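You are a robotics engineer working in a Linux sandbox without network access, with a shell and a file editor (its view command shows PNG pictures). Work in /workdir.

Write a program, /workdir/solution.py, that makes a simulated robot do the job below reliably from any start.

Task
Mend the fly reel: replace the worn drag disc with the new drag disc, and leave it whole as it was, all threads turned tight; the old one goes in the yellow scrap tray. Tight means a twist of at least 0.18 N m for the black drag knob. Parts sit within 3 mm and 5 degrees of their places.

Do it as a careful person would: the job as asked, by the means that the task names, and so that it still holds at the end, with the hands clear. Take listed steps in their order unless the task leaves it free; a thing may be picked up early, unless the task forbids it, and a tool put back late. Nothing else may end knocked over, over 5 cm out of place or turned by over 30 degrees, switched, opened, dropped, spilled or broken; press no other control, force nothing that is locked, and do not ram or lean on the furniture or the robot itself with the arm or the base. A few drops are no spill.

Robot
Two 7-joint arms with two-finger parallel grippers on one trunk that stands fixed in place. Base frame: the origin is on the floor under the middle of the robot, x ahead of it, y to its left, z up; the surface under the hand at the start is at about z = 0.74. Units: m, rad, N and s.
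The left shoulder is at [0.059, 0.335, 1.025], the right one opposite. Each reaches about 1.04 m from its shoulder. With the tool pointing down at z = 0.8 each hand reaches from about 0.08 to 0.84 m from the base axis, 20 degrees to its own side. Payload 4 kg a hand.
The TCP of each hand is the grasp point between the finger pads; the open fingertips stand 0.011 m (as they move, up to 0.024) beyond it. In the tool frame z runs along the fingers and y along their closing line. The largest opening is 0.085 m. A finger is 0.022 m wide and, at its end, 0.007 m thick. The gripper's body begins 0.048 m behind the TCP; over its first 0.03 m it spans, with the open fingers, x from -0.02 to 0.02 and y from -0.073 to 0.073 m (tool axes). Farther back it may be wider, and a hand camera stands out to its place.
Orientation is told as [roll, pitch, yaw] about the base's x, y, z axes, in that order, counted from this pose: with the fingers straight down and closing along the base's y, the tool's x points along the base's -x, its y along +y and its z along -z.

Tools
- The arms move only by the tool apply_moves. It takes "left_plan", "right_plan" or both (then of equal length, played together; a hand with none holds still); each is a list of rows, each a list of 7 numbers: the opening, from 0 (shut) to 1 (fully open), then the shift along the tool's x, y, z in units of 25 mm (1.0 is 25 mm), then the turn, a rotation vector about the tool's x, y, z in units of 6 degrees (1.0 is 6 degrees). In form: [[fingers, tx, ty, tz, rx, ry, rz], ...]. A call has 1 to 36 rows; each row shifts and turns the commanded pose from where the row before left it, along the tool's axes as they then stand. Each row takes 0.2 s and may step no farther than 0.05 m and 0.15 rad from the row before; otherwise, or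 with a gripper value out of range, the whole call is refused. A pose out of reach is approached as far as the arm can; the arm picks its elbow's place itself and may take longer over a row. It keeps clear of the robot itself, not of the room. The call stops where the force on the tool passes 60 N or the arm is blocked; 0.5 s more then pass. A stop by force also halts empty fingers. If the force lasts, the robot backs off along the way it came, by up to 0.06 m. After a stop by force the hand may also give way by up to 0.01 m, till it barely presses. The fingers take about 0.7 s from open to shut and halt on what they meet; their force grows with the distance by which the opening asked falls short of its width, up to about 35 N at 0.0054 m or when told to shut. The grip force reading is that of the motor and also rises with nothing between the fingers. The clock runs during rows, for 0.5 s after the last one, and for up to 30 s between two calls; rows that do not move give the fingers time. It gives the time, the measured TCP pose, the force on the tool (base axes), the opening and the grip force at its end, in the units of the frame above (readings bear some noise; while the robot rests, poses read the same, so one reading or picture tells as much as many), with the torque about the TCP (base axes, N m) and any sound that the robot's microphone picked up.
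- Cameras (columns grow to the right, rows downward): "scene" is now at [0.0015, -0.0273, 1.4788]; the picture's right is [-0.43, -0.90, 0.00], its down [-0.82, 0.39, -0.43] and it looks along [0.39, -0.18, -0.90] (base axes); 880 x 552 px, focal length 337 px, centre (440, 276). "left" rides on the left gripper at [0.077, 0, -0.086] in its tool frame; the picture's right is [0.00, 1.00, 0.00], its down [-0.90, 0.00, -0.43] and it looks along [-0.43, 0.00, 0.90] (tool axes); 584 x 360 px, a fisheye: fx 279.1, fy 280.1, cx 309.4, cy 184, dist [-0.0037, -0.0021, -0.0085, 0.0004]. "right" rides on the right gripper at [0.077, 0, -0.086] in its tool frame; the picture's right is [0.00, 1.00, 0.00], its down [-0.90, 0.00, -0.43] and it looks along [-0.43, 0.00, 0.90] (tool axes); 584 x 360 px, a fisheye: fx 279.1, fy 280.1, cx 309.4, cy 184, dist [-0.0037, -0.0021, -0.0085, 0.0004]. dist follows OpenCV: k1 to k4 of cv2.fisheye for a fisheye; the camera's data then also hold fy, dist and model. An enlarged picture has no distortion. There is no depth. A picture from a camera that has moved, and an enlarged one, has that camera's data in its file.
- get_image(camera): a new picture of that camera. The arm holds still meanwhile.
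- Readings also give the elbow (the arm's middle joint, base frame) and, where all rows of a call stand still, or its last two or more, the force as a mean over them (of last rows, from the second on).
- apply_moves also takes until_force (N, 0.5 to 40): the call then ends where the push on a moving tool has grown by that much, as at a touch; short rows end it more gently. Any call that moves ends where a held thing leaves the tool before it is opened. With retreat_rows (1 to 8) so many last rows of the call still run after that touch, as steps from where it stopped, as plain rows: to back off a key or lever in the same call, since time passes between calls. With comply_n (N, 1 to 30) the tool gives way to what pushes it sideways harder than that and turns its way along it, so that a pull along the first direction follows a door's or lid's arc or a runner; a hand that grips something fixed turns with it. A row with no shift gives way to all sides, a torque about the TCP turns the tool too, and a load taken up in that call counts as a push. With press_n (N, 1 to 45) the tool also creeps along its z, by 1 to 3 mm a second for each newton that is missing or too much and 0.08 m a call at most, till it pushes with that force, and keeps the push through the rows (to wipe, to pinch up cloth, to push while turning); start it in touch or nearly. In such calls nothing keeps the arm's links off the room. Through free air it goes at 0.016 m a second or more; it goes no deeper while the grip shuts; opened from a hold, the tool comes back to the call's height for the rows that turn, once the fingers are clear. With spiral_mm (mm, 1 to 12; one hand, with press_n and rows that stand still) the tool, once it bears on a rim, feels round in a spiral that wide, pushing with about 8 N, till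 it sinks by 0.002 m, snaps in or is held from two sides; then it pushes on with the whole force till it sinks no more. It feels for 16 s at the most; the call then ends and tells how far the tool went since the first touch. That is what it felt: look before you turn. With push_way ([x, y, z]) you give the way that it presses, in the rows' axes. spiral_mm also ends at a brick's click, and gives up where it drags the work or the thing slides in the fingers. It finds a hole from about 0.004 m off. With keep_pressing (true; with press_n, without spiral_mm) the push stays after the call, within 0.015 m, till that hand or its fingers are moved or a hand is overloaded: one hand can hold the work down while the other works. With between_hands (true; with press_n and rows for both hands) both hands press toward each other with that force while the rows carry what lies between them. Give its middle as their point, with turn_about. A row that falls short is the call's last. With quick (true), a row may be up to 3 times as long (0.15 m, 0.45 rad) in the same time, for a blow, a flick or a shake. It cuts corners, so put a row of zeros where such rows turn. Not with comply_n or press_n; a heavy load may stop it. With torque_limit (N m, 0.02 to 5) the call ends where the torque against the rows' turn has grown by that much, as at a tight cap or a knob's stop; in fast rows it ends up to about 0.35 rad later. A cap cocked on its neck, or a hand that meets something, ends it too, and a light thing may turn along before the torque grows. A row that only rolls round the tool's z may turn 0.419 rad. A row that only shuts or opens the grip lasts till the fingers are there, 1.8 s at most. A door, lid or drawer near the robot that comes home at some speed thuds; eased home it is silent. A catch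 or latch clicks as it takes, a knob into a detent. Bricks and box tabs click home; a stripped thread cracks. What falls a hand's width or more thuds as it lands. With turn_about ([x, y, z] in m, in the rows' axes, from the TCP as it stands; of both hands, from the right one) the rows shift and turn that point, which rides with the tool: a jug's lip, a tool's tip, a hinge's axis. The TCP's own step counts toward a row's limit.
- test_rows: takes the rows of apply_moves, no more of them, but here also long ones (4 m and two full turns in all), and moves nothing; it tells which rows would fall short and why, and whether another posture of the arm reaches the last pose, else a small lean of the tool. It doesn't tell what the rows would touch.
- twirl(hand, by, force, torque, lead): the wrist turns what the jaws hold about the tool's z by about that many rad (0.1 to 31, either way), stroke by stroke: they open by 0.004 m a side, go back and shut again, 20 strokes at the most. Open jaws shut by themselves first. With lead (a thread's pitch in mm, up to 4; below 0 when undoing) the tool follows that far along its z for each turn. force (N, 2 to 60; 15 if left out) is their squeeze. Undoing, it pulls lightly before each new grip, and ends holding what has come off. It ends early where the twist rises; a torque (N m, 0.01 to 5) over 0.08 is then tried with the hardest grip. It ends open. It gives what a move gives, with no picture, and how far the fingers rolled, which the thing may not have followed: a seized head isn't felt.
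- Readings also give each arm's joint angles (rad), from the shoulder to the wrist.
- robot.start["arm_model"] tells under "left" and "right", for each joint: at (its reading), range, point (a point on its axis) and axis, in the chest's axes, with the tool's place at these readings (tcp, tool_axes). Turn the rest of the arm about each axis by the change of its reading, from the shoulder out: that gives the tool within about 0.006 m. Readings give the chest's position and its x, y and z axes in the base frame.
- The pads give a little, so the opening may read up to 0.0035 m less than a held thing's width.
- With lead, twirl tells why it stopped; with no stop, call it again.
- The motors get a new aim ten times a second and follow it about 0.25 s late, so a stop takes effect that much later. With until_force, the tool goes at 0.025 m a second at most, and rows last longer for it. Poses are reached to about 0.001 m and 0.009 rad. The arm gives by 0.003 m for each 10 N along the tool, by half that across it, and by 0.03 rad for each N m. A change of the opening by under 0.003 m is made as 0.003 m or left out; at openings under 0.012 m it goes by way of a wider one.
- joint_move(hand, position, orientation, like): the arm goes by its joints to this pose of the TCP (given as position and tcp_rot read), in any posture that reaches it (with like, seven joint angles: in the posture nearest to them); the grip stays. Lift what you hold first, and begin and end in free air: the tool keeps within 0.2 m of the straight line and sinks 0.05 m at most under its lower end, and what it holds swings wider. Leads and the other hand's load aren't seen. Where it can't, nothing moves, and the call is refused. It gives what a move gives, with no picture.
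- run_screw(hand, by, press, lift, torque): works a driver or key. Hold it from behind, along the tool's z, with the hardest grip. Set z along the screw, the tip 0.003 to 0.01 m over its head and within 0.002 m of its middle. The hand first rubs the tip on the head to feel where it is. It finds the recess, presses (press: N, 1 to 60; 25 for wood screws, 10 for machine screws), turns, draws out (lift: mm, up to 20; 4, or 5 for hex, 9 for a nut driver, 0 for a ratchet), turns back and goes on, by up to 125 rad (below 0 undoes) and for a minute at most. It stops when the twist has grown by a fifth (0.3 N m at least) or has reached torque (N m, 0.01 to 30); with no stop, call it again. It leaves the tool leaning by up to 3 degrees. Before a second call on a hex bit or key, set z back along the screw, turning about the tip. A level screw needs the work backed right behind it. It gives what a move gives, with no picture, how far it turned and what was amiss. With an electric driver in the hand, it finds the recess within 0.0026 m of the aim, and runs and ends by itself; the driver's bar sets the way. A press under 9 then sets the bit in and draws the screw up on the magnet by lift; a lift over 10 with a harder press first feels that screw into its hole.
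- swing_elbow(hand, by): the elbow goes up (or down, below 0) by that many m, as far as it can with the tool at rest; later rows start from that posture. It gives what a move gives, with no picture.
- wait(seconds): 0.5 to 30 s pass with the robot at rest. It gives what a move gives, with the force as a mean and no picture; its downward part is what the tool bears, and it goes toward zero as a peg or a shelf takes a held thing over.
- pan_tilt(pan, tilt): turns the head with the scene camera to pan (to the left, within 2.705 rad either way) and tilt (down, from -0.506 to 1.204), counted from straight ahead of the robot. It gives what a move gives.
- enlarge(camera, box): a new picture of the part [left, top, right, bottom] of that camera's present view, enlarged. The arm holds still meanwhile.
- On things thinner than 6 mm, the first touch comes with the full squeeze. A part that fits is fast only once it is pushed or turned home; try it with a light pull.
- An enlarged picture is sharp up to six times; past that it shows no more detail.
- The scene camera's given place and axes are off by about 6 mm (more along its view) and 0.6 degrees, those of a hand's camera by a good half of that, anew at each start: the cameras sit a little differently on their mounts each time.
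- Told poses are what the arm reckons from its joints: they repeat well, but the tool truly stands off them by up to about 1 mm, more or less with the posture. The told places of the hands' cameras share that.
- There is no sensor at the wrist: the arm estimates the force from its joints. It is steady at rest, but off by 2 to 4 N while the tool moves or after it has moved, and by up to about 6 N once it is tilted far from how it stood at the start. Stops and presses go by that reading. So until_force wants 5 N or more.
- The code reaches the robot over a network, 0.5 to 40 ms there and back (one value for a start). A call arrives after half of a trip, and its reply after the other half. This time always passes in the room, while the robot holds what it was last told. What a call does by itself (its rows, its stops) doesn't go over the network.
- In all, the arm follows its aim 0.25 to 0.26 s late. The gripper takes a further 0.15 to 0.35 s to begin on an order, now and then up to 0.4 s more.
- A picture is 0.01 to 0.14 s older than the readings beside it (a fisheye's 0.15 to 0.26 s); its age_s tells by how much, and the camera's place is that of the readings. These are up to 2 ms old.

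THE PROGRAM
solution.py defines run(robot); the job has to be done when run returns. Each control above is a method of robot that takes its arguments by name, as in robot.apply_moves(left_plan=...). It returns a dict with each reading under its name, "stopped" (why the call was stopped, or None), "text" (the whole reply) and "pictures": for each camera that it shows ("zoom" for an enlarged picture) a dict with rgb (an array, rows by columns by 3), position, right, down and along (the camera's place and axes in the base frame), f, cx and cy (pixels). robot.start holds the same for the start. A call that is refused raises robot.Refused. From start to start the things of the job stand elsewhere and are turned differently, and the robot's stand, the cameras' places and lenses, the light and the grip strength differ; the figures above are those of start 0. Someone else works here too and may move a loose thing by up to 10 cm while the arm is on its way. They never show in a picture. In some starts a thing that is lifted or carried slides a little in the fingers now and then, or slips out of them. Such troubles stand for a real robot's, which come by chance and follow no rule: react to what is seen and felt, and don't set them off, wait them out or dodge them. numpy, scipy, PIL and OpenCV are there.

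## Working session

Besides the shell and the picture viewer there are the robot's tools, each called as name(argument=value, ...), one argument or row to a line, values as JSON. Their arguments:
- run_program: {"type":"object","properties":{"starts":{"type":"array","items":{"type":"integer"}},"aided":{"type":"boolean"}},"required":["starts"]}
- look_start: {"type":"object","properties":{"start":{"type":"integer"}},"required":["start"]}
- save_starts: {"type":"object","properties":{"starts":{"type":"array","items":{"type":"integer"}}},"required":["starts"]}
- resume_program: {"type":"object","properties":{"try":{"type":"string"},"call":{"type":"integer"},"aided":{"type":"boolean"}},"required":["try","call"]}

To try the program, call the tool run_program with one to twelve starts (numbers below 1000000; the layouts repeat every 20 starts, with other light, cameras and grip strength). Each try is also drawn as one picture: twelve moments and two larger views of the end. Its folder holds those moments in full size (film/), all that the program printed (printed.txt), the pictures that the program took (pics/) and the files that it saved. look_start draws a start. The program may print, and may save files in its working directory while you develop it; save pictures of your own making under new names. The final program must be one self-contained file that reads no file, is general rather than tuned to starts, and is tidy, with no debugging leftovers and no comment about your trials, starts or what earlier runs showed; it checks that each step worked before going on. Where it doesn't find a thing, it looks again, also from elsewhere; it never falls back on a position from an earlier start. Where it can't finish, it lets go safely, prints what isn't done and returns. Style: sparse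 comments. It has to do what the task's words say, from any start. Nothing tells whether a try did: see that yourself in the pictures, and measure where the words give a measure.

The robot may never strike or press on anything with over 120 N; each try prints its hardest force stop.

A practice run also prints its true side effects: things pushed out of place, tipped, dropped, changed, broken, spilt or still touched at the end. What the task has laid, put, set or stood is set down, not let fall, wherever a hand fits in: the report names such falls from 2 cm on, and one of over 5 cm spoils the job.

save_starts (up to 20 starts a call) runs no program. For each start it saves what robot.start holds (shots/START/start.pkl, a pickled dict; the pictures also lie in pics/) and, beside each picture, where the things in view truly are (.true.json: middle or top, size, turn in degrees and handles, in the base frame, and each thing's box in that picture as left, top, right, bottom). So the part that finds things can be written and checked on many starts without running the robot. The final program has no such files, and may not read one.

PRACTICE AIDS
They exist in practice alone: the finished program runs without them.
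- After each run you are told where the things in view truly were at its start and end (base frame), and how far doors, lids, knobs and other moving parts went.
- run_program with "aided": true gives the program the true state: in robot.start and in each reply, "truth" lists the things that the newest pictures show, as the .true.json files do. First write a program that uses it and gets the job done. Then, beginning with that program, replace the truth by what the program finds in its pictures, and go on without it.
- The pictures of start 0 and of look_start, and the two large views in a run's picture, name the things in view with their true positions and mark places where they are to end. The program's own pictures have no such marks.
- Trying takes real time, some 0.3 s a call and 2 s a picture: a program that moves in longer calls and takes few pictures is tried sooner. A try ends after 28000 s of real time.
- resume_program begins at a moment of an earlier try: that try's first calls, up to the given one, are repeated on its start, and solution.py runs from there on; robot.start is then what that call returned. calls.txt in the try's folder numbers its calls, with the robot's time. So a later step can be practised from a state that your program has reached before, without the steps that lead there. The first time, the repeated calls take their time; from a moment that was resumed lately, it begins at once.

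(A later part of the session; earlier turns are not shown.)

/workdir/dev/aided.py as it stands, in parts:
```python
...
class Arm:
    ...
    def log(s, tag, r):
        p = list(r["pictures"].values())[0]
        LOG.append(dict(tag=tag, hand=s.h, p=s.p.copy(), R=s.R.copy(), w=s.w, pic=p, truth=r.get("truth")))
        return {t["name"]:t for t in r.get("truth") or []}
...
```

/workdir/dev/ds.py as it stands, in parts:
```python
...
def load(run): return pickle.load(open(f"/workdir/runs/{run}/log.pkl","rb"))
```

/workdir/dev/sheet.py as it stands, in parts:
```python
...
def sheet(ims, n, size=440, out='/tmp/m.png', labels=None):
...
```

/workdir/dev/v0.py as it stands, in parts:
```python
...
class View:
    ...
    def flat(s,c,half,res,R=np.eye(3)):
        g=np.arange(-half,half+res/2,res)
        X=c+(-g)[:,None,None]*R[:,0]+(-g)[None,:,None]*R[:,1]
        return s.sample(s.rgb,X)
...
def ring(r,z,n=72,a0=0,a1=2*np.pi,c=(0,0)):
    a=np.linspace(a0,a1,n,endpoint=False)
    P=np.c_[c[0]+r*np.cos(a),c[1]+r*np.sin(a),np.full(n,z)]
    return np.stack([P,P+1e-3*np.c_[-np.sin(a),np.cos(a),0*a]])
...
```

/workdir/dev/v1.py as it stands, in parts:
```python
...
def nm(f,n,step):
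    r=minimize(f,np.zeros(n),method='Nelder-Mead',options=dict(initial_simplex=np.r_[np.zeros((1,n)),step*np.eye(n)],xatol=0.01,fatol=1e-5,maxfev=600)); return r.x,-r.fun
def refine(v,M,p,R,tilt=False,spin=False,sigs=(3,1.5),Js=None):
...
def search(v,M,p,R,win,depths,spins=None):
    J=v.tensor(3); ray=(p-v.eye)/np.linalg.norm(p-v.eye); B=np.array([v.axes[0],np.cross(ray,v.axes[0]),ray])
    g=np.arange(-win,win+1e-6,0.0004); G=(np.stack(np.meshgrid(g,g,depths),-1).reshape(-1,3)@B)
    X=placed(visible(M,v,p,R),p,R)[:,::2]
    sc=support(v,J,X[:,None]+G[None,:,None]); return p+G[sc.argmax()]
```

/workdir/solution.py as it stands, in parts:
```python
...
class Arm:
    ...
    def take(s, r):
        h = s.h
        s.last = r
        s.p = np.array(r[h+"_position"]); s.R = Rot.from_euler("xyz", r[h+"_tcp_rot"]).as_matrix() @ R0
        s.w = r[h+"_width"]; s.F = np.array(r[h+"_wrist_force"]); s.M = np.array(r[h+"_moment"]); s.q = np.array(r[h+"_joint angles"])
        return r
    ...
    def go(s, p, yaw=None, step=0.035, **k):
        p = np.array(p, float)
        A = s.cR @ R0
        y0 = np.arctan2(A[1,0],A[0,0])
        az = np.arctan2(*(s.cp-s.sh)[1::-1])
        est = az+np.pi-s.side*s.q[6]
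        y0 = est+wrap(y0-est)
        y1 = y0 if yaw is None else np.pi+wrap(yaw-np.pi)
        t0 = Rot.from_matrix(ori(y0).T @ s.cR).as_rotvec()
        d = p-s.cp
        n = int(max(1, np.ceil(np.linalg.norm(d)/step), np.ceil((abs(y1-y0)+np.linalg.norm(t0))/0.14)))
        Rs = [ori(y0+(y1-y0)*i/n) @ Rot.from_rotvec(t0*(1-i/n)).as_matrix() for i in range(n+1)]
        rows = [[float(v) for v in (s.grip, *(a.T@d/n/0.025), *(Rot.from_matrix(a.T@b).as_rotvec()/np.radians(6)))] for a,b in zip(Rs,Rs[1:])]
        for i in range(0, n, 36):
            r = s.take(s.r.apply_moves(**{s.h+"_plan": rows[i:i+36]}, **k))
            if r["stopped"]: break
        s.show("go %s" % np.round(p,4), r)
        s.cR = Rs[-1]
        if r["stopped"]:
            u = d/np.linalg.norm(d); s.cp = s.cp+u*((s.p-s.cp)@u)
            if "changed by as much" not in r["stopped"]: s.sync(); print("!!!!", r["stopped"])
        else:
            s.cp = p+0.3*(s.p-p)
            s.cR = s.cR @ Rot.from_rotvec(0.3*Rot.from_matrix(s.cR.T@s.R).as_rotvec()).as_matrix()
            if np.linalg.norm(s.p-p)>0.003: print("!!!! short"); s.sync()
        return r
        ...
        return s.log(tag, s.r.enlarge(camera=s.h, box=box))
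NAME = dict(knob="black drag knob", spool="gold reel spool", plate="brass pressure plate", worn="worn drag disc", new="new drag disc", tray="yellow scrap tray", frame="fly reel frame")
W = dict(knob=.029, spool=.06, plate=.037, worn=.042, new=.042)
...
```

View /tmp/m.png

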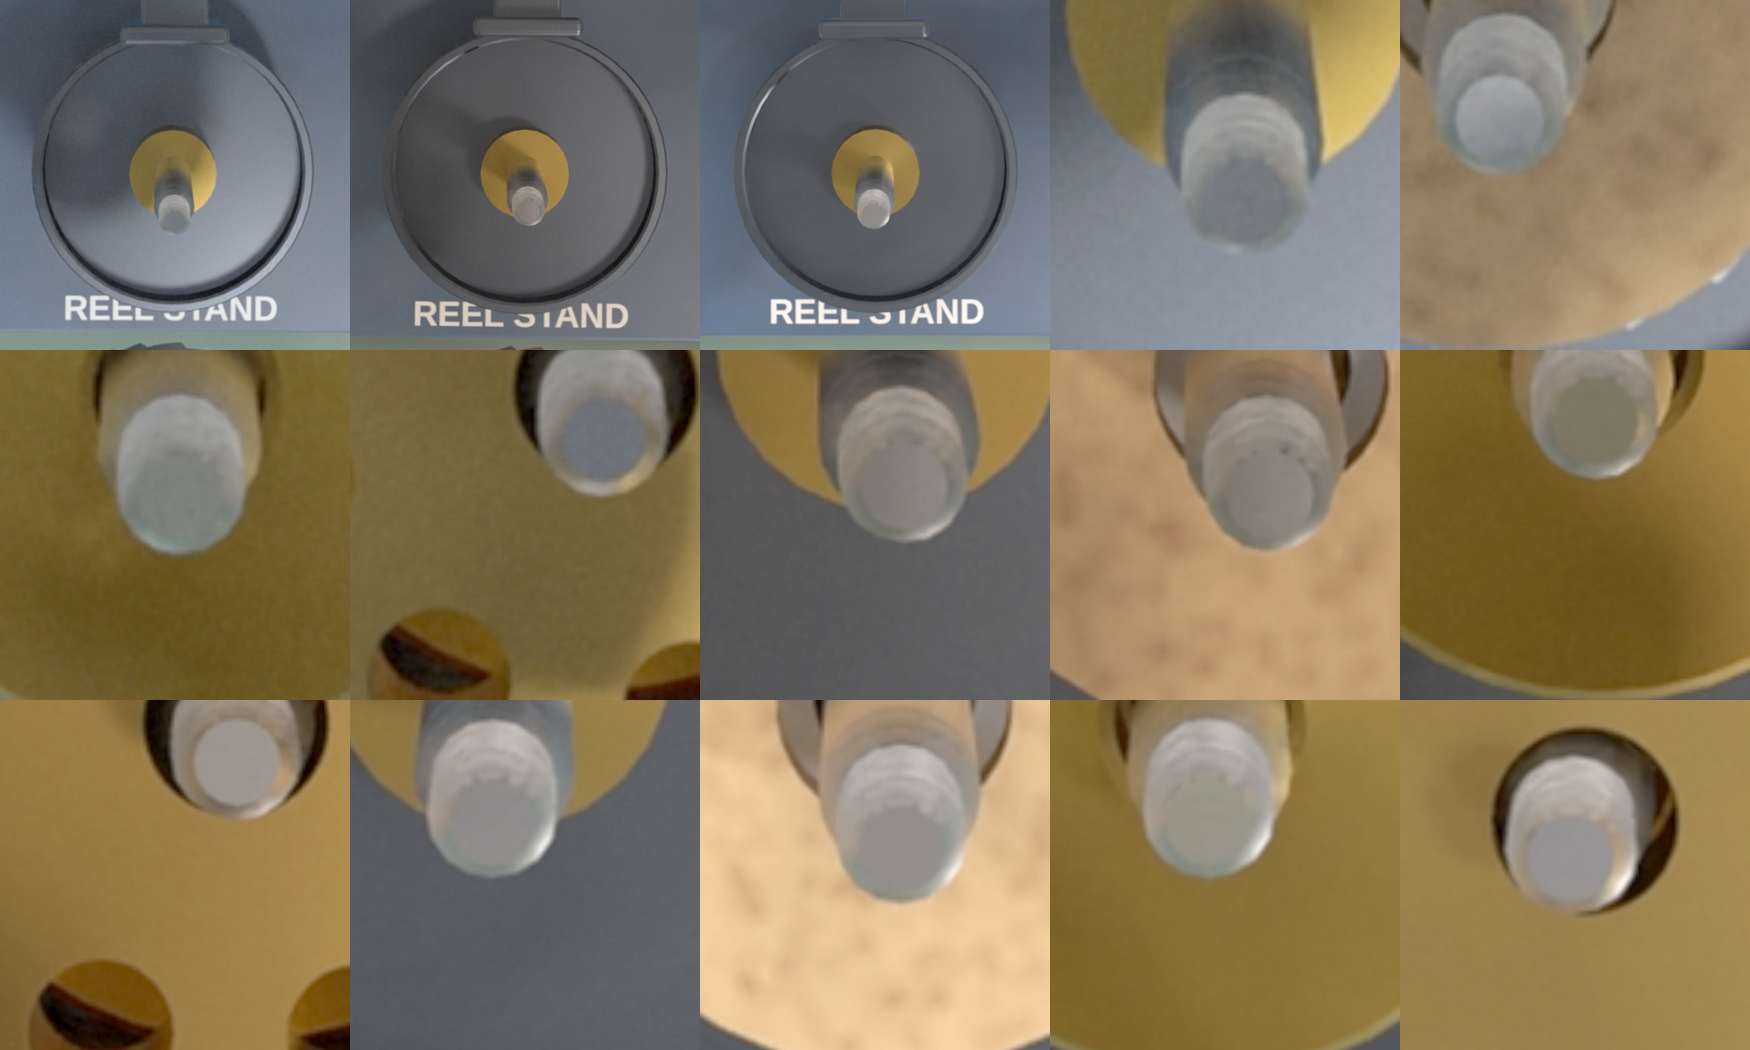

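```bash
cd /workdir && python3 - <<'E'
import re,numpy as np
np.set_printoptions(precision=1,suppress=True,linewidth=200)
for r in ("010_start1","010_start2","010_start6"):
    ls=[l for l in open(f"/workdir/runs/{r}/printed.txt").read().splitlines() if l.startswith("go") or "seat error" in l]
    for i,l in enumerate(ls):
        if "seat error" in l:
            o=[]
            for k in ls[i-3:i]:
                m=re.search(r"go \[([^\]]*)\].* p \[([^\]]*)\] rot \[([^\]]*)\].*F \[([^\]]*)\]",k)
                o.append(f"{(np.fromstring(m[2],sep=' ')-np.fromstring(m[1],sep=' '))*1e3} F{np.fromstring(m[4],sep=' ')} {m[3][:13]}")
            print(" | ".join(o),l[13:])
E
grep -n -B3 -A6 "lost worn" runs/010_start2/printed.txt | head -24 | cut -c1-230; tail -30 runs/010_start2/printed.txt | cut -c1-200 | grep -v "^go\|^twirl"
```

```text
[-1.4 -0.6 -0.3] F[-1.1 -0.2  0. ] 0.0, -0.003,  | [-1.   0.4  0.7] F[0.  0.3 1.4] 0.002, 0.0, - | [-0.3 -0.1  3.7] F[-2.2 -1.9  6.3] 0.002, 0.0, -  new [-0.0003 -0.0001 -0.0003]
[ 0.8 -0.3  0.2] F[-1.8 -0.5 -0.4] -0.005, 0.002 | [ 0.6  0.4 -0.3] F[-0.3  0.1 -0.1] 0.002, -0.002 | [0.1 0.6 4.4] F[-1.6  0.6  2.6] 0.002, -0.002  plate [0.0001 0.0006 0.0004]
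[-0.1  0.3  0.5] F[-1.7 -0.5 -1.5] 0.0, 0.002, - | [0.3 0.1 0.3] F[-1.1 -0.5  0.9] -0.002, 0.002 | [ 0.2 -0.3  3.8] F[-1.   0.2  1.5] -0.002, 0.002  spool [ 0.0002 -0.0003 -0.0002]
[ 0.   0.5 -1.1] F[-1.3  0.2  0.2] 0.0, -0.002,  | [-0.7  0.1  0. ] F[-2.3  1.2  0.1] 0.002, -0.002 | [-0.2 -0.2  8.8] F[-1.3  0.6  2. ] 0.002, -0.004  knob [-0.0002 -0.0002  0.0048]
[0.  0.1 0.6] F[-0.8  2.7  0.4] 0.002, -0.002 | [ 0.  -0.1  1.2] F[-1.2  3.1 -0.2] 0.0, 0.002, 3 | [-0.4  0.5  3.7] F[-0.9  2.6 -0.1] 0.0, 0.002, 3  new [-0.0004  0.0005 -0.0003]
[-0.5  0.1 -0.1] F[-1.3  2.2 -1.9] 0.0, -0.002,  | [0.  0.  0.6] F[-2.3  1.9 -2. ] 0.0, 0.0, 3.0 | [0.2 0.1 3.8] F[-1.3  2.3  0.2] 0.0, 0.0, 3.0  plate [ 0.0002  0.0001 -0.0002]
[ 0.8 -0.7  0.8] F[-0.1  1.   0.4] 0.002, 0.003, | [ 0.3 -0.5  0.6] F[-2.   1.8 -0.8] 0.002, 0.005, | [ 0.  -0.5  3.7] F[-1.4  2.3  1.8] 0.0, 0.003, 3  spool [ 0.     -0.0005 -0.0003]
[-0.2 -0.1  0.2] F[-0.3  1.7  1.4] 0.002, -0.001 | [ 0.3 -0.1  0.1] F[-0.6  1.5 -0.2] 0.0, 0.002, 3 | [-0.9  0.1  9.8] F[-1.7  1.9 -0.4] 0.0, 0.002, 3  knob [-0.0009  0.0001  0.0058]
[-0.6 -0.4 -0.1] F[-1.7  0.7 -1.4] 0.002, 0.0, 2 | [ 0.3 -0.1 -0.1] F[-0.9  0.6 -1.1] 0.002, 0.004, | [-0.4  0.   4.5] F[-0.8  1.2 -1.2] 0.002, 0.004,  new [-0.0004 -0.      0.0005]
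[-0.5  0.3  0.1] F[-0.5  1.6 -1.1] -0.002, 0.0,  | [ 0.5 -0.4 -0.2] F[-0.2  0.9 -1.4] -0.002, 0.0,  | [ 0.2 -0.2  5.1] F[-0.3 -0.1 -0.2] -0.002, 0.0,   plate [ 0.0002 -0.0002  0.0011]
[ 0.1 -0.5 -0.3] F[-0.4  1.9 -1.2] -0.002, 0.0,  | [ 0.3 -0.9  0.3] F[ 0.  -0.1 -2.1] 0.0, 0.0, 2.6 | [0.5 0.3 3.2] F[ 0.7  0.8 -0.1] 0.0, 0.0, 2.6  spool [ 0.0005  0.0003 -0.0008]
[-0.1 -0.3 -0.9] F[-0.2  1.  -1.4] -0.004, -0.00 | [ 0.1  0.  -0.5] F[-0.6  0.  -0.2] -0.004, 0.0,  | [-0.6  1.   9.9] F[0.4 0.8 0. ] -0.004, 0.0,   knob [-0.0006  0.001   0.0059]
64-go [0.6579 0.1377 0.8435] left t 320.1 p [0.6578 0.137  0.8441] rot [-0.002, 0.004, 3.031] w 0.0296 F [ 0.2  0.5 -0.9] Mz -0.09 q3,7 [-0.044 -0.225] stopped in row 3 (left hand): the held thing left the tool; the commanded pose
65-!!!! stopped in row 3 (left hand): the held thing left the tool; the commanded pose is now the measured one
66-   in hand worn [-0.0002 -0.0009  0.0671] nominal 0.023542595462732657 tilt 0
67:!!!! lost worn
68-jaws 0.0850 left t 322.6 p [0.6579 0.138  0.8434] rot [-0.002, 0.004, 3.031] w 0.0852 F [-0.1  0.4 -0.5] Mz -0.02 q3,7 [-0.045 -0.223]  {}
69-go [0.6578 0.137  0.9   ] left t 323.5 p [0.6575 0.1379 0.9001] rot [0.0, 0.0, 3.032] w 0.0852 F [-1.8  1.8 -0.9] Mz -0.17 q3,7 [-0.047 -0.218]  {}
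70-go [0.4  0.42 0.98] left t 326.6 p [0.3995 0.4206 0.9798] rot [0.002, -0.003, -3.138] w 0.0852 F [-1.9  1.9  0.2] Mz -0.09 q3,7 [0.037 0.271]  {}
71-jaws 0.0580 left t 328.1 p [0.4002 0.4204 0.9801] rot [0.002, -0.003, -3.138] w 0.0584 F [-1.5  1.9 -0.1] Mz -0.06 q3,7 [0.037 0.269]  {}
72-go [0.6331 0.1406 0.861 ] left t 330.8 p [0.6335 0.1404 0.8607] rot [-0.002, -0.005, 3.037] w 0.0584 F [-1.3  2.4 -1.4] Mz 0.03 q3,7 [-0.047 -0.237]  {}
73-go [0.658  0.138  0.8305] left t 331.8 p [0.6587 0.1379 0.8307] rot [0.002, -0.002, 3.037] w 0.0584 F [-0.9  1.4  0.8] Mz -0.09 q3,7 [-0.045 -0.225]  {}
--
93-jaws 0.0000 right t 354.4 p [ 0.4749 -0.2327  0.9948] rot [-0.014, -0.005, 1.29] w 0.0 F [ 0.2 -2.2 -2.2] Mz 0.25 q3,7 [-2.086  3.063]  {}
94-go [ 0.4749 -0.2327  0.8435] right t 357.1 p [ 0.4748 -0.2329  0.8436] rot [0.003, 0.004, 1.291] w 0.0 F [-0.8  0.1 -0.3] Mz 0.27 q3,7 [-1.792  3.046]  {}
95-   in hand worn [-0.1963 -0.0306  0.1027] nominal 0.023542595462732657 tilt 0
96:!!!! lost worn
97-jaws 0.0850 right t 358.8 p [ 0.4749 -0.2323  0.8433] rot [0.003, 0.004, 1.29] w 0.0852 F [-0.7  0.2 -0.5] Mz 0.28 q3,7 [-1.791  3.046]  {}
98-go [ 0.4749 -0.2328  0.9   ] right t 359.7 p [ 0.4745 -0.2325  0.9007] rot [0.003, 0.002, 1.291] w 0.0852 F [ 0.  -0.7 -1. ] Mz 0.02 q3,7 [-1.892  3.061]  {}
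99-go [ 0.4  -0.42  0.98] right t 360.6 p [ 0.4711 -0.2392  0.9031] rot [0.002, 0.004, 1.359] w 0.0852 F [-0.6  1.7 -0.8] Mz 0.1 q3,7 [-2.079  3.06 ]  {'right hand out of reach, approached as far as the arm can': 'row 1 (row 1: jo
100-!!!! short
101-jaws 0.0580 right t 361.8 p [ 0.4711 -0.2392  0.9031] rot [0.002, 0.004, 1.359] w 0.0584 F [-0.6  1.5 -0.8] Mz 0.1 q3,7 [-2.079  3.06 ]  {}
102-go [ 0.533 -0.053  0.86 ] right t 362.5 p [ 0.4702 -0.238   0.9029] rot [0.002, 0.004, 1.368] w 0.0584 F [-0.3  0.7 -1.3] Mz 0.09 q3,7 [-2.079  3.065]  {'right hand out of reach, approached as far as the arm can': 'row 1 (row 
--
108-jaws 0.0000 right t 366.1 p [ 0.469  -0.2347  0.9007] rot [-0.007, 0.002, 1.377] w 0.0 F [-0.6 -1.3 -0.4] Mz 0.16 q3,7 [-2.073  3.06 ]  {}
109-go [ 0.469  -0.2347  0.8435] right t 367.5 p [ 0.4686 -0.2352  0.8436] rot [0.004, 0.004, 1.377] w 0.0 F [-1.4 -0.3 -1.2] Mz 0.09 q3,7 [-2.039  3.058]  {}
   in hand spool [0.0005 0.0016 0.0257] nominal 0.026135861936350167 tilt 0
   seat error spool [ 0.     -0.0005 -0.0003]
jaws 0.0720 left t 438.9 p [0.6581 0.1385 0.8023] rot [0.0, 0.003, 3.037] w 0.072 F [-1.4  2.2  1.3] Mz 0.0 q3,7 [ 0.037 -0.183]  {}
jaws 0.0450 left t 441.1 p [0.6577 0.139  0.8701] rot [0.002, 0.005, 3.037] w 0.0452 F [-1.5  1.1  0.6] Mz -0.05 q3,7 [ 0.037 -0.185]  {}
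jaws 0.0000 left t 448.5 p [0.532  0.2357 0.7773] rot [-0.009, 0.004, 3.037] w 0.0292 F [-1.7  0.7  0.3] Mz 0.03 q3,7 [ 0.026 -0.08 ]  {}
   in hand knob [0.0008 0.0014 0.0375] nominal 0.03699114163000071 tilt 0
   in hand knob [-0.0001  0.0012  0.037 ] nominal 0.03699114163000071 tilt 0
   seat error knob [-0.0009  0.0001  0.0058]
```

```bash
cd /workdir/dev && cat > col.py <<'E'
from v1 import *
import pickle
np.set_printoptions(precision=2,suppress=True,linewidth=200)
ims=[]
pics=[(load(r)[1]['pic'],load(r)[1]) for r in ("010_start1","010_start2","010_start4","010_start6")]
for pic,e in pics:
    v=View(pic); f=v.flat(np.array([0.6,0,0.745]),0.42,0.002)
    L=np.log(cv2.GaussianBlur(f.astype(np.float32),(0,0),1)+8); c=L[...,[0,2]]-L[...,[1]]
    ok=f.sum(2)>0
    t=np.median(c[ok],0); c-=t
    def at(p): return c[int(round((1.02-p[0])/0.002)),int(round((0.42-p[1])/0.002))]
    T={x['name']:x for x in e['truth']}
    fr=np.array(T['fly reel frame']['centre']); y=np.radians(T['fly reel frame']['yaw'])
    print(t,'stand',at(fr+0.06*np.array([np.cos(y),np.sin(y),0])),'tray',at(T['yellow scrap tray']['centre']),'board',at(T['reel parts board']['centre']+np.array([0,0.04,0])))
    ims+=[f,np.clip(128+c[...,0]*250,0,255).astype(np.uint8),np.clip(128+c[...,1]*250,0,255).astype(np.uint8)]
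sheet(ims,6,size=300)
import json,glob
for s in range(10):
    T={}
    for f in glob.glob(f'/workdir/shots/{s}/pics/*.true.json'):
        d=json.load(open(f)); d=d if isinstance(d,list) else d.get('things',d)
        for t in d: T[t['name']]=t
    print(s,[(n.split()[-1],T[n]['centre'][:2],T[n]['yaw']) for n in ('gold reel spool','new drag disc','yellow scrap tray') if n in T])
E
python3 col.py
```

```text
[-0.13 -0.14] stand [-0.    0.32] tray [ 0.39 -1.03] board [ 0.36 -0.22]
[-0.1  -0.21] stand [-0.02  0.32] tray [ 0.43 -1.17] board [ 0.37 -0.21]
[-0.14 -0.2 ] stand [0.01 0.31] tray [ 0.4  -1.25] board [ 0.35 -0.21]
[-0.17 -0.14] stand [-0.04  0.33] tray [ 0.4  -1.18] board [ 0.38 -0.23]
0 [('spool', [0.526, 0.032], -118.0), ('disc', [0.575, 0.19], -90.0), ('tray', [0.629, -0.199], -70.0)]
1 [('spool', [0.557, 0.054], -62.0), ('disc', [0.619, 0.244], -100.0), ('tray', [0.692, -0.141], -81.0)]
2 [('spool', [0.658, 0.138], -96.0), ('disc', [0.675, 0.29], -90.0), ('tray', [0.745, -0.088], -121.0)]
3 [('spool', [0.538, 0.082], -110.0), ('disc', [0.625, 0.24], -90.0), ('tray', [0.651, -0.13], -94.0)]
4 [('spool', [0.667, -0.023], -80.0), ('disc', [0.675, 0.14], -90.0), ('tray', [0.743, -0.197], -91.0)]
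5 [('spool', [0.497, 0.062], -60.0), ('disc', [0.575, 0.24], -90.0), ('tray', [0.625, -0.154], -92.0)]
6 [('spool', [0.536, -0.07], -118.0), ('disc', [0.576, 0.088], -90.0), ('tray', [0.6, -0.282], -110.0)]
7 [('spool', [0.665, 0.034], -94.0), ('disc', [0.643, 0.185], -86.0), ('tray', [0.669, -0.178], -90.0)]
8 [('spool', [0.579, 0.082], -96.0), ('disc', [0.633, 0.237], -85.0), ('tray', [0.677, -0.107], -78.0)]
9 [('spool', [0.548, -0.052], -83.0), ('disc', [0.576, 0.134], -90.0), ('tray', [0.651, -0.252], -107.0)]
```

View /tmp/m.png

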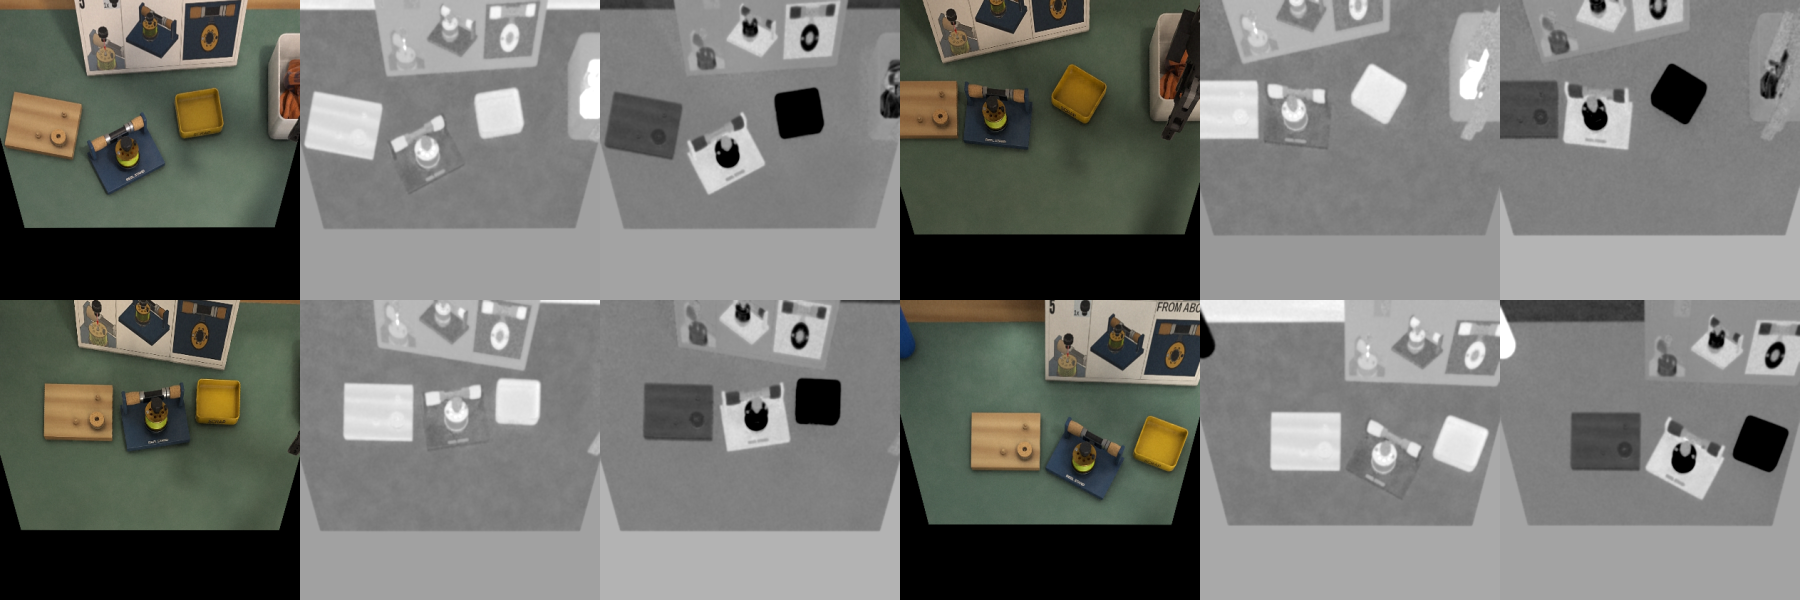

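```bash
cd /workdir && cat > dev/sol.py <<'E'
"""Mends the fly reel: swaps its worn drag disc for the new one."""
from collections import namedtuple

import cv2
import numpy as np
from scipy.optimize import minimize
from scipy.spatial.transform import Rotation

UP = np.array([0.0, 0.0, 1.0])
DOWN = -UP
FLAT = np.array([1.0, 1.0, 0.0])
TABLE = 0.74
OPEN = 0.085
WRIST = 0.3095  # TCP to wrist centre
REACH = 0.725  # shoulder to wrist centre
SPINDLE = 0.071  # heights are counted from the table
CARRY = 0.080
THREAD = 0.068  # foot of the knob as it meets the thread
TORQUE = 0.4
STAND_SIZE = (0.125, 0.180)
STAND_AXIS = -0.0137  # spindle, ahead of the stand's middle
TRAY_SIZE = (0.110, 0.120)
TRAY_FLOOR, TRAY_RIM = 0.004, 0.022
PEG = 0.017
GOOD_FIT = 0.4


class Trouble(Exception):
    """A step went wrong and may be tried again."""


class GiveUp(Exception):
    """A step cannot be done."""


def unit(v):
    return v / np.linalg.norm(v, axis=-1, keepdims=True)


def wrap(angle):
    return (angle + np.pi) % (2 * np.pi) - np.pi


def ahead(heading):
    return np.array([np.cos(heading), np.sin(heading), 0.0])


def bearing(v):
    return np.arctan2(v[1], v[0])


def apart(a, b):
    return np.hypot(a[0] - b[0], a[1] - b[1])


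def turn(vector):
    return Rotation.from_rotvec(vector).as_matrix()


def swing(a, b):
    """The smallest rotation from direction a to direction b."""
    axis = np.cross(a, b)
    sine = np.linalg.norm(axis)
    return turn(axis / max(sine, 1e-12) * np.arctan2(sine, a @ b))


def leaning(heading, lean):
    return np.sin(lean) * ahead(heading) + np.cos(lean) * DOWN


def tool_axes(heading, way=DOWN):
    """Fingers along `way`, the camera's side towards `heading`."""
    return swing(DOWN, way) @ np.column_stack([ahead(heading), ahead(heading - np.pi / 2), DOWN])


def fingertip(opening):
    """How far the fingertips stand beyond the TCP."""
    return np.sqrt(0.05715 ** 2 - (0.03716 - (OPEN - opening) / 2) ** 2) - 0.03242


# Shapes of the parts

NEAR, FAR = 1, -1


def edge(radius, depth=0.0, side=0, count=40, at=(0.0, 0.0), lobes=0.0):
    """A circular edge, in mm below the top face: points, their neighbours, and whence they are seen."""
    def points(angle):
        r = radius + lobes * np.cos(10 * angle)
        return np.column_stack([at[0] + r * np.cos(angle), at[1] + r * np.sin(angle), 0 * r - depth]) / 1000

    angle = np.linspace(0, 2 * np.pi, count, endpoint=False)
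    return np.column_stack([points(angle), points(angle + 0.02), side * np.cos(angle), side * np.sin(angle)])


def knob_edges(lobes, count):
    return [edge(13.07, 0, 0, count, lobes=0.9 * lobes), edge(14.5, 1.65, 0, count, lobes=lobes),
            edge(14.5, 11.2, NEAR, count, lobes=lobes)]


class Part:
    def __init__(self, name, width, height, seat, bite, radii, rough, exact=None):
        self.name, self.width, self.height, self.seat = name, width, height, seat
        self.bite = bite  # fingertips above the foot when gripping
        self.radii = radii
        self.round = exact is None
        self.rough = np.vstack(rough)
        self.exact = np.vstack(exact or rough)


SPOOL_RIMS = [edge(29.5), edge(30, 0.5, NEAR), edge(30, 2, NEAR), edge(4.7, count=16)]
SPOOL_MARKS = [edge(3.62, count=10, at=16.55 * ahead(a)) for a in np.radians(np.arange(22.5, 360, 45))]
SPOOL_MARKS += [edge(3.9, -2, count=12, at=(0, 24)), edge(4.2, -9.5, count=12, at=(0, -24))]
DISC_RIMS = [edge(20), edge(20, 3, NEAR), edge(6.52, count=24), edge(6.52, 3, FAR, 24), edge(4.57, 3, FAR, 24)]
SCORE_MARKS = [edge(r + d, -0.1, count=16) for r in (10, 13.5, 17) for d in (-0.4, 0.4)]

KNOB = Part("drag knob", 0.029, 0.024, 0.062, 0.013, (14.3,), knob_edges(0, 40), knob_edges(0.45, 80))
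SPOOL = Part("spool", 0.060, 0.025, 0.037, 0.007, (29.8,), SPOOL_RIMS, SPOOL_RIMS + SPOOL_MARKS)
PLATE = Part("pressure plate", 0.037, 0.008, 0.046, 0.0015, (18.2, 5.0),
             [edge(17.67), edge(18.5, 0.85, NEAR), edge(18.5, 7.2, NEAR), edge(5.4, count=24), edge(4.5, 0.8, FAR, 24)])
WORN = Part("worn disc", 0.042, 0.009, 0.037, 0.0015, (20.4, 6.3), DISC_RIMS + SCORE_MARKS)
NEW = Part("new disc", 0.042, 0.009, 0.037, 0.0015, (20.2, 6.3), DISC_RIMS)
FRAME = Part("reel frame", 0.066, 0.0, 0.037, 0.0, (10.0, 31.5),
             [edge(10), edge(30.7, 1.5), edge(32.4, 1.5), edge(30.6, 6.5, FAR)])
TIP = np.vstack([edge(2, count=24), edge(3, 1, count=24), edge(3, 7, NEAR, 24)])
BENEATH = {NEW: FRAME, PLATE: NEW, SPOOL: PLATE, KNOB: SPOOL}

Pose = namedtuple("Pose", "top axes score")  # top: middle of the top face


# Vision

class View:
    def __init__(self, picture, shift=0.0):
        self.lens = picture
        self.rgb = picture["rgb"]
        self.eye = np.array(picture["position"], float) + shift
        self.axes = np.array([picture[key] for key in ("right", "down", "along")], float)

    def project(self, points):
        lens = self.lens
        x, y, z = np.moveaxis(np.float32(points - self.eye) @ np.float32(self.axes.T), -1, 0)
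        if lens.get("model") == "fisheye":
            r = np.hypot(x, y) + 1e-9
            angle = np.arctan2(r, z)
            scale = angle * np.polyval([*lens["dist"][::-1], 1], angle ** 2) / r
        else:
            scale = 1 / np.maximum(z, 1e-3)
        return np.float32(np.stack([lens["cx"] + lens["f"] * x * scale,
                                    lens["cy"] + lens.get("fy", lens["f"]) * y * scale], -1))

    def box(self, points):
        """The part of the picture that shows these points."""
        pixels = self.project(np.array(points))
        size = np.array(self.rgb.shape[1::-1])
        low = np.clip(pixels.min(0), 0, size - 24)
        return [int(v) for v in (*low, *np.clip(pixels.max(0), low + 24, size))]

    def from_above(self, grid):
        return cv2.remap(self.rgb, self.project(grid), None, cv2.INTER_LINEAR)


def plane(centre, half, step):
    span = np.arange(-half, half + step / 2, step)
    return centre + np.stack(np.broadcast_arrays(span[None, :], span[:, None], 0), -1)


def gradients(rgb, blur):
    """Products xx, xy, yy of the gradients, summed over the colours."""
    light = cv2.GaussianBlur(np.log(np.float32(rgb) + 20), (0, 0), blur)
    x, y = cv2.Sobel(light, -1, 1, 0) * blur / 8, cv2.Sobel(light, -1, 0, 1) * blur / 8
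    return np.float32(np.dstack([(x * x).sum(2), (x * y).sum(2), (y * y).sum(2)]))


def support(view, field, edges, top, axes, shifts=np.zeros((1, 3))):
    """How well the picture bears out these edges, up to 1, for each shift of the pose."""
    points = top + edges[:, :3] @ axes.T
    x, y = unit(view.project(top + edges[:, 3:6] @ axes.T) - view.project(points) + 1e-6).T
    xx, xy, yy = cv2.split(cv2.remap(field, view.project(points + shifts[:, None]), None, cv2.INTER_LINEAR))
    along = np.sqrt(np.abs(xx * x * x + 2 * xy * x * y + yy * y * y))
    across = np.sqrt(np.abs(xx * y * y - 2 * xy * x * y + yy * x * x))
    return ((across - along) / (across + along + 0.03)).mean(1)


def visible(edges, view, top, axes):
    facing = edges[:, 6:] @ unit(((view.eye - top) @ axes)[:2])
    return edges[(facing > 0.45) | ~edges[:, 6:].any(1)]


def refine(view, field, part, top, axes, free_tilt):
    edges = visible(part.exact, view, top, axes)
    ray = unit(top - view.eye)
    moves = np.array([view.axes[0], np.cross(ray, view.axes[0]), 5 * ray]) / 1000
    turns = 0.05 * np.eye(3)[[free_tilt, free_tilt, not part.round]]

    def pose(x):
        return top + x[:3] @ moves, axes @ turn(x[3:] @ turns)

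    count = 3 + len(turns)
    simplex = np.vstack([np.zeros(count), 0.25 * np.eye(count)])
    best = minimize(lambda x: -support(view, field, edges, *pose(x))[0], simplex[0], method="Nelder-Mead",
                    options=dict(initial_simplex=simplex, xatol=0.02, fatol=1e-4, maxfev=400))
    return Pose(*pose(best.x), -best.fun)


def fit(view, part, guess, tilts=(UP,), span=0.010):
    """The pose of a part that lies near `guess` in an enlarged picture."""
    ray = unit(guess - view.eye)
    pixels_per_mm = view.lens["f"] / (1000 * (guess - view.eye) @ view.axes[2])
    coarse, fine = (gradients(view.rgb, max(1.0, mm * pixels_per_mm)) for mm in (0.35, 0.16))
    across = unit(np.cross(ray, view.axes[0]))
    shifts = plane(np.zeros(3), span, 0.0006).reshape(-1, 3) @ np.array([np.cross(across, ray), across, ray])
    starts = []
    for axis in tilts:
        axes = swing(UP, axis)
        edges = visible(part.rough, view, guess, axes)
        for top in guess + np.arange(-0.012, 0.0121, 0.003)[:, None] * ray:
            scores = support(view, coarse, edges, top, axes, shifts)
            starts.append(Pose(top + shifts[scores.argmax()], axes, scores.max()))
    poses = []
    for top, axes, _ in sorted(starts, key=lambda pose: -pose.score)[:4]:
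        if not part.round:
            spins = axes @ turn(np.radians(np.arange(0, 360, 2.5))[:, None] * UP)
            axes = max(spins, key=lambda a: support(view, coarse, visible(part.exact, view, top, a), top, a)[0])
        top, axes, _ = refine(view, coarse, part, top, axes, len(tilts) > 1)
        poses.append(refine(view, fine, part, top, axes, len(tilts) > 1))
    pose = max(poses, key=lambda pose: pose.score)
    if part in (NEW, WORN):
        scored = support(view, fine, np.vstack(SCORE_MARKS), pose.top, pose.axes)[0] > 0.15
        if scored != (part is WORN):
            return pose._replace(score=0.0)
    return pose


def spindle_tip(view, guess):
    shifts = plane(np.zeros(3), 0.0008, 0.0001).reshape(-1, 3)
    scores = support(view, gradients(view.rgb, 1.5), visible(TIP, view, guess, np.eye(3)), guess, np.eye(3), shifts)
    return guess + shifts[scores.argmax()] * (scores.max() > GOOD_FIT)


def circles(view, part, centre, half, heights, count=4):
    """Likely places of a part's top face in a wide picture, best first."""
    x, y, _ = np.moveaxis(plane(np.zeros(3), 36, 1), -1, 0)
    rings = [np.exp(-((np.hypot(x, y) - r) / 0.7) ** 2) for r in part.radii]
    kernel = sum(ring / ring.sum() for ring in rings) / len(rings) * np.exp(2j * np.arctan2(y, x))
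    found = []
    for height in heights:
        grid = plane(centre * FLAT + height * UP, half, 0.001)
        xx, xy, yy = cv2.split(gradients(view.from_above(grid), 0.8))
        total = xx + yy + 0.03 ** 2
        scores = cv2.filter2D((xx - yy) / total, -1, kernel.real) + cv2.filter2D(2 * xy / total, -1, kernel.imag)
        peaks = (scores == cv2.dilate(scores, np.ones((21, 21)))) & (scores > 0.15)
        found += zip(scores[peaks], grid[peaks])
    places = []
    for _, place in sorted(found, key=lambda item: -item[0]):
        if len(places) < count and all(unit(place - view.eye) @ unit(p - view.eye)
                                       < np.cos(0.008 / np.linalg.norm(p - view.eye)) for p in places):
            places.append(place)
    return places


class ColourMap:
    """The table seen from above, sorted by colour relative to its green top."""
    STEP = 0.002

    def __init__(self, view, centre, half):
        self.grid = plane(centre, half, self.STEP)
        rgb = view.from_above(self.grid)
        light = np.log(cv2.GaussianBlur(np.float32(rgb), (0, 0), 1) + 8)
        red, blue = light[..., 0] - light[..., 1], light[..., 2] - light[..., 1]
        top = (red < 0.05) & (blue < 0.05) & (blue > -0.6) & (red + blue < -0.12)
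        if top.any():
            red, blue = red - np.median(red[top]), blue - np.median(blue[top])
        self.green = np.hypot(red, blue) < 0.12
        self.blue = (blue > 0.2) & (np.abs(red) < 0.16) & rgb.any(2)
        self.yellow = (blue < -0.65) & (red > 0.2) & (red < 0.7)

    def rectangle(self, mask, size):
        """Middle and heading of a rectangle of that colour on the table, or None."""
        signed = np.float32(mask) - np.float32(self.green)
        offsets = plane(np.zeros(3), 0.13, self.STEP)
        best = (0.6, None)
        for heading in np.radians(np.arange(-88, 89, 2)):
            beyond = np.maximum(np.abs(offsets @ ahead(heading)) - size[0] / 2,
                                np.abs(offsets @ ahead(heading + np.pi / 2)) - size[1] / 2)
            inside, around = beyond < 0, (beyond > 0) & (beyond < 0.02)
            scores = cv2.filter2D(signed, -1, inside / inside.sum() - around / around.sum())
            if scores.max() > best[0]:
                best = scores.max(), (self.grid.reshape(-1, 3)[scores.argmax()], heading)
        return best[1]

    def clearance(self):
        green = cv2.medianBlur(np.uint8(self.green), 5)
        return cv2.distanceTransform(green, cv2.DIST_L2, 5) * self.STEP


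# Motion

class Arm:
    def __init__(self, robot, hand):
        self.robot, self.hand = robot, hand
        self.side = 1 if hand == "left" else -1
        self.shoulder = np.array([0.059, 0.335 * self.side, 1.025])
        self.read(robot.start)
        self.resync()
        self.grip = self.opening / OPEN
        self.camera = View(robot.start["pictures"][hand])
        self.camera_eye = (self.camera.eye - self.p) @ self.axes
        self.camera_axes = self.camera.axes @ self.axes
        self.camera_error = np.zeros(3)
        self.calibrated = self.resting = self.settled = False

    def read(self, reply):
        self.p = np.array(reply[self.hand + "_position"])
        self.axes = Rotation.from_euler("xyz", reply[self.hand + "_tcp_rot"]).as_matrix() @ tool_axes(np.pi)
        self.opening = reply[self.hand + "_width"]
        self.wrist_roll = reply[self.hand + "_joint angles"][6]
        self.elbow = np.array(reply[self.hand + "_elbow"])
        return reply

    def resync(self):
        self.aim, self.aim_axes = self.p, self.axes

    def stretch(self, p, way=DOWN):
        return np.linalg.norm(p - WRIST * way - self.shoulder, axis=-1)

    def azimuth(self, p):
        return bearing(p - self.shoulder)

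    def lean_for(self, p):
        """The least outward lean of the fingers that brings p within reach."""
        leans = np.arange(0, 0.6, 0.02)
        return next((a for a in leans if self.stretch(p, leaning(self.azimuth(p), a)) <= REACH), np.inf)

    def drawn_in(self, p, way=DOWN):
        while self.stretch(p, way) > REACH and apart(p, self.shoulder) > 0.3:
            p = p - 0.002 * ahead(self.azimuth(p))
        return p

    @property
    def heading(self):
        """Counted so that a turn to any other heading stays within the wrist's range."""
        rough = self.azimuth(self.aim) - self.side * self.wrist_roll
        return rough + wrap(bearing(swing(self.aim_axes[:, 2], DOWN) @ self.aim_axes[:, 0]) - rough)

    def play(self, rows, **options):
        self.resting = self.settled = False
        rows = [[float(v) for v in row] for row in rows]
        for i in range(0, len(rows), 36):
            reply = self.read(self.robot.apply_moves(**{self.hand + "_plan": rows[i:i + 36]}, **options))
            stop = reply["stopped"]
            if stop and "changed by as much" in stop:
                return True
            if stop or any("out of reach" in key for key in reply):
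                self.resync()
                raise Trouble(stop or f"the {self.hand} arm fell short")
        return False

    def go(self, p, heading=None, way=DOWN, step=0.035, **options):
        """Moves in a straight line; tells whether a touch ended the move."""
        first, first_way = self.heading, self.aim_axes[:, 2]
        last = first if heading is None else self.azimuth(p) + np.clip(wrap(heading - self.azimuth(p)), -2.8, 2.8)
        shift = p - self.aim
        angle = abs(last - first) + 1.1 * np.linalg.norm(way - first_way)
        count = int(max(np.linalg.norm(shift) / step, angle / 0.13)) + 1
        frames = [tool_axes(first + t * (last - first), unit(first_way + t * (way - first_way)))
                  for t in np.linspace(0, 1, count + 1)]
        touched = self.play([[self.grip, *(shift @ a / count / 0.025),
                              *(Rotation.from_matrix(a.T @ b).as_rotvec() / np.radians(6))]
                             for a, b in zip(frames, frames[1:])], **options)
        if touched:
            self.aim = self.aim + unit(shift) * ((self.p - self.aim) @ unit(shift))
        else:
            self.aim = p + 0.3 * (self.p - p)
        self.aim_axes = frames[-1] @ turn(0.3 * Rotation.from_matrix(frames[-1].T @ self.axes).as_rotvec())
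        self.way = way
        return touched

    def lower(self, p, force=6, step=0.002):
        return self.go(p, way=self.way, step=step, until_force=force)

    def rise(self, height, step=0.015):
        if self.aim[2] < height:
            way = self.aim_axes[:, 2]
            self.go(self.drawn_in(self.aim * FLAT + height * UP, way), way=way, step=step)

    def jaws(self, opening):
        self.grip = min(1.0, opening / OPEN)
        self.play([[self.grip, 0, 0, 0, 0, 0, 0]])

    def twirl(self, **options):
        self.resting = self.settled = False
        reply = self.read(self.robot.twirl(hand=self.hand, **options))
        self.resync()
        self.grip = self.opening / OPEN
        return reply["stopped"] or ""

    def rest(self):
        if not self.resting:
            self.rise(TABLE + 0.14, step=0.03)
            self.go(np.array([0.35, 0.38 * self.side, 1.0]), 0.0)
            self.resting = True

    def picture(self, around=None, radius=None):
        """A picture from the hand: the whole view, or enlarged around a point."""
        if not self.settled:
            self.read(self.robot.wait(seconds=0.5))
            self.settled = True
        if around is None:
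            return View(self.robot.get_image(camera=self.hand)["pictures"][self.hand], self.axes @ self.camera_error)
        self.camera.eye = self.p + self.axes @ (self.camera_eye + self.camera_error)
        self.camera.axes = self.camera_axes @ self.axes.T
        box = self.camera.box([around + radius * ahead(a) for a in np.arange(0, 2 * np.pi, 0.4)])
        reply = self.robot.enlarge(camera=self.hand, box=box)
        return View(reply["pictures"]["zoom"], self.axes @ self.camera_error)

    def examine(self, part, guess, tilts=(UP,), span=0.010):
        pose = fit(self.picture(guess, part.width / 2 + span + 0.002), part, guess, tilts, span)
        return pose if pose.score > GOOD_FIT else None
E
cat > dev/job0.py <<'E'

def run(robot):
    L, R = Arm(robot, "left"), Arm(robot, "right")
    robot.pan_tilt(pan=0.0, tilt=0.9)
    L.rest(); R.rest()
    r = robot.get_image(camera="scene"); wide = View(r["pictures"]["scene"])
    box = wide.box([[x, y, TABLE] for x in (0.28, 0.92) for y in (-0.4, 0.45)])
    r = robot.enlarge(camera="scene", box=box)
    T = {t["name"]: t for t in r["truth"]}
    top = lambda n: np.array([*T[n]["centre"][:2], T[n]["foot_top_z"][1]])
    knob = top("black drag knob"); h = np.radians(T["fly reel frame"]["yaw"]+90)
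    for a, part, P in ((min((L, R), key=lambda a: a.stretch(knob)), KNOB, knob), (L, NEW, top("new drag disc"))):
        (R if a is L else L).rest()
        m = np.array([0.02, 0, 0.06]); az = a.azimuth(P)
        for hh, lean in ((h, 0), (az+1.3, 0), (az-1.3, 0), (az, 0.5), (az, 0.25)):
            way = leaning(az, lean)
            a.go(a.drawn_in(P - tool_axes(hh, way) @ m, way), hh, way)
            TAG[0] = "calib " + part.name
            a.picture(P, part.width/2+0.014)
            if hh == h: TAG[0] = "wide " + part.name; a.picture()
    L.rest()
    P = top("yellow scrap tray"); az = R.azimuth(P); way = leaning(az, 0.15)
    R.go(R.drawn_in(P*FLAT-0.07*ahead(az)+0.83*UP, way), az, way)
    TAG[0] = "tray"; R.picture()
    P = P*FLAT+0.75*UP
    R.go(R.drawn_in(P-0.03*ahead(az)+0.11*UP), az); R.picture()
E
cat > dev/tail.py <<'E'


# ---- development wrapper
import pickle as _pk, time as _tm
np.set_printoptions(precision=4, suppress=True, linewidth=220)
LOG, TAG = [], [""]
class _Robot:
    def __init__(s, r): s._r = r; s.start = r.start; s.Refused = r.Refused; s.last = r.start
    def __getattr__(s, name):
        f = getattr(s._r, name)
        def call(**k):
            rep = f(**k)
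            if "clock" in rep: s.last = rep
            if rep.get("pictures"):
                hand = k.get("camera"); l = s.last
                e = dict(tag=TAG[0], cam=hand, box=k.get("box"), pic=list(rep["pictures"].values())[0], truth=rep.get("truth"), t=l["clock"])
                if hand in ("left", "right"):
                    e.update(hand=hand, p=np.array(l[hand+"_position"]), R=Rotation.from_euler("xyz", l[hand+"_tcp_rot"]).as_matrix() @ tool_axes(np.pi), w=l[hand+"_width"])
                LOG.append(e); print(f"   pic {len(LOG)-1} {hand} {k.get('box','')} {TAG[0]}")
            elif name != "wait" and "clock" in rep:
                h = k.get("hand") or ("left" if "left_plan" in k else "right")
                opts = {a: b for a, b in k.items() if not a.endswith("_plan") and a != "hand"}
                extra = {a: b for a, b in rep.items() if not a.startswith(("left_", "right_", "chest", "head", "stop")) and "allow" not in a and a not in ("text", "clock", "truth", "pictures")}
                print(f"{rep['clock']:.1f} {name} {h} {opts or ''} p{np.array(rep[h+'_position'])} rot{rep[h+'_tcp_rot']} w{rep[h+'_width']} F{rep[h+'_wrist_force']} q3,7 {rep[h+'_joint angles'][2]} {rep[h+'_joint angles'][6]} ey {rep[h+'_elbow'][1]:.2f} {(rep['stopped'] or '')[:110]} {str(extra)[:200] if extra else ''}")
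            return rep
        return call
_fit = fit
_NAMES = {"drag knob": "black drag knob", "spool": "gold reel spool", "pressure plate": "brass pressure plate", "worn disc": "worn drag disc", "new disc": "new drag disc"}
def fit(view, part, guess, tilts=(UP,), span=0.010):
    t0 = _tm.process_time(); pose = _fit(view, part, guess, tilts, span)
    e = LOG[-1]; e.setdefault("fits", []).append(dict(part=part.name, guess=guess, tilts=np.array(tilts), span=span, top=pose.top, axes=pose.axes, score=pose.score, eye=view.eye))
    t = [t for t in e["truth"] or [] if t["name"] == _NAMES.get(part.name)]
    err = "err %s tilt %s" % (np.round((pose.top-[*t[0]["centre"][:2], t[0]["foot_top_z"][0]+part.height])*1e3, 1), t[0]["tilt"]) if t else ""
    print(f"   fit {part.name} n{len(tilts)} score {pose.score:.2f} top {pose.top} d {np.round((pose.top-guess)*1e3,1)} tilt {np.degrees(np.arccos(min(1,pose.axes[2,2]))):.1f} spin {np.degrees(bearing(pose.axes[:,0])):.0f} {err} cpu {_tm.process_time()-t0:.1f}")
    return pose
_run = run
def run(robot):
    try:
        _run(_Robot(robot))
    finally:
        for e in LOG:
            e["pic"] = dict(e["pic"]); e["png"] = cv2.imencode(".png", e["pic"].pop("rgb"), [cv2.IMWRITE_PNG_COMPRESSION, 1])[1]
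        _pk.dump(LOG, open("log.pkl", "wb"))
E
cat > dev/ds.py <<'E'
import pickle, numpy as np, cv2
def load(run):
    L=pickle.load(open(f"/workdir/runs/{run}/log.pkl","rb"))
    for e in L:
        if "png" in e: e["pic"]["rgb"]=cv2.imdecode(e.pop("png"),-1)
    return L
E
cat dev/sol.py dev/job0.py dev/tail.py > solution.py && python3 -c "import solution"; df -h /workdir | tail -1
```

```text
/dev/vda        252G  1.8G   80G   3% /
```

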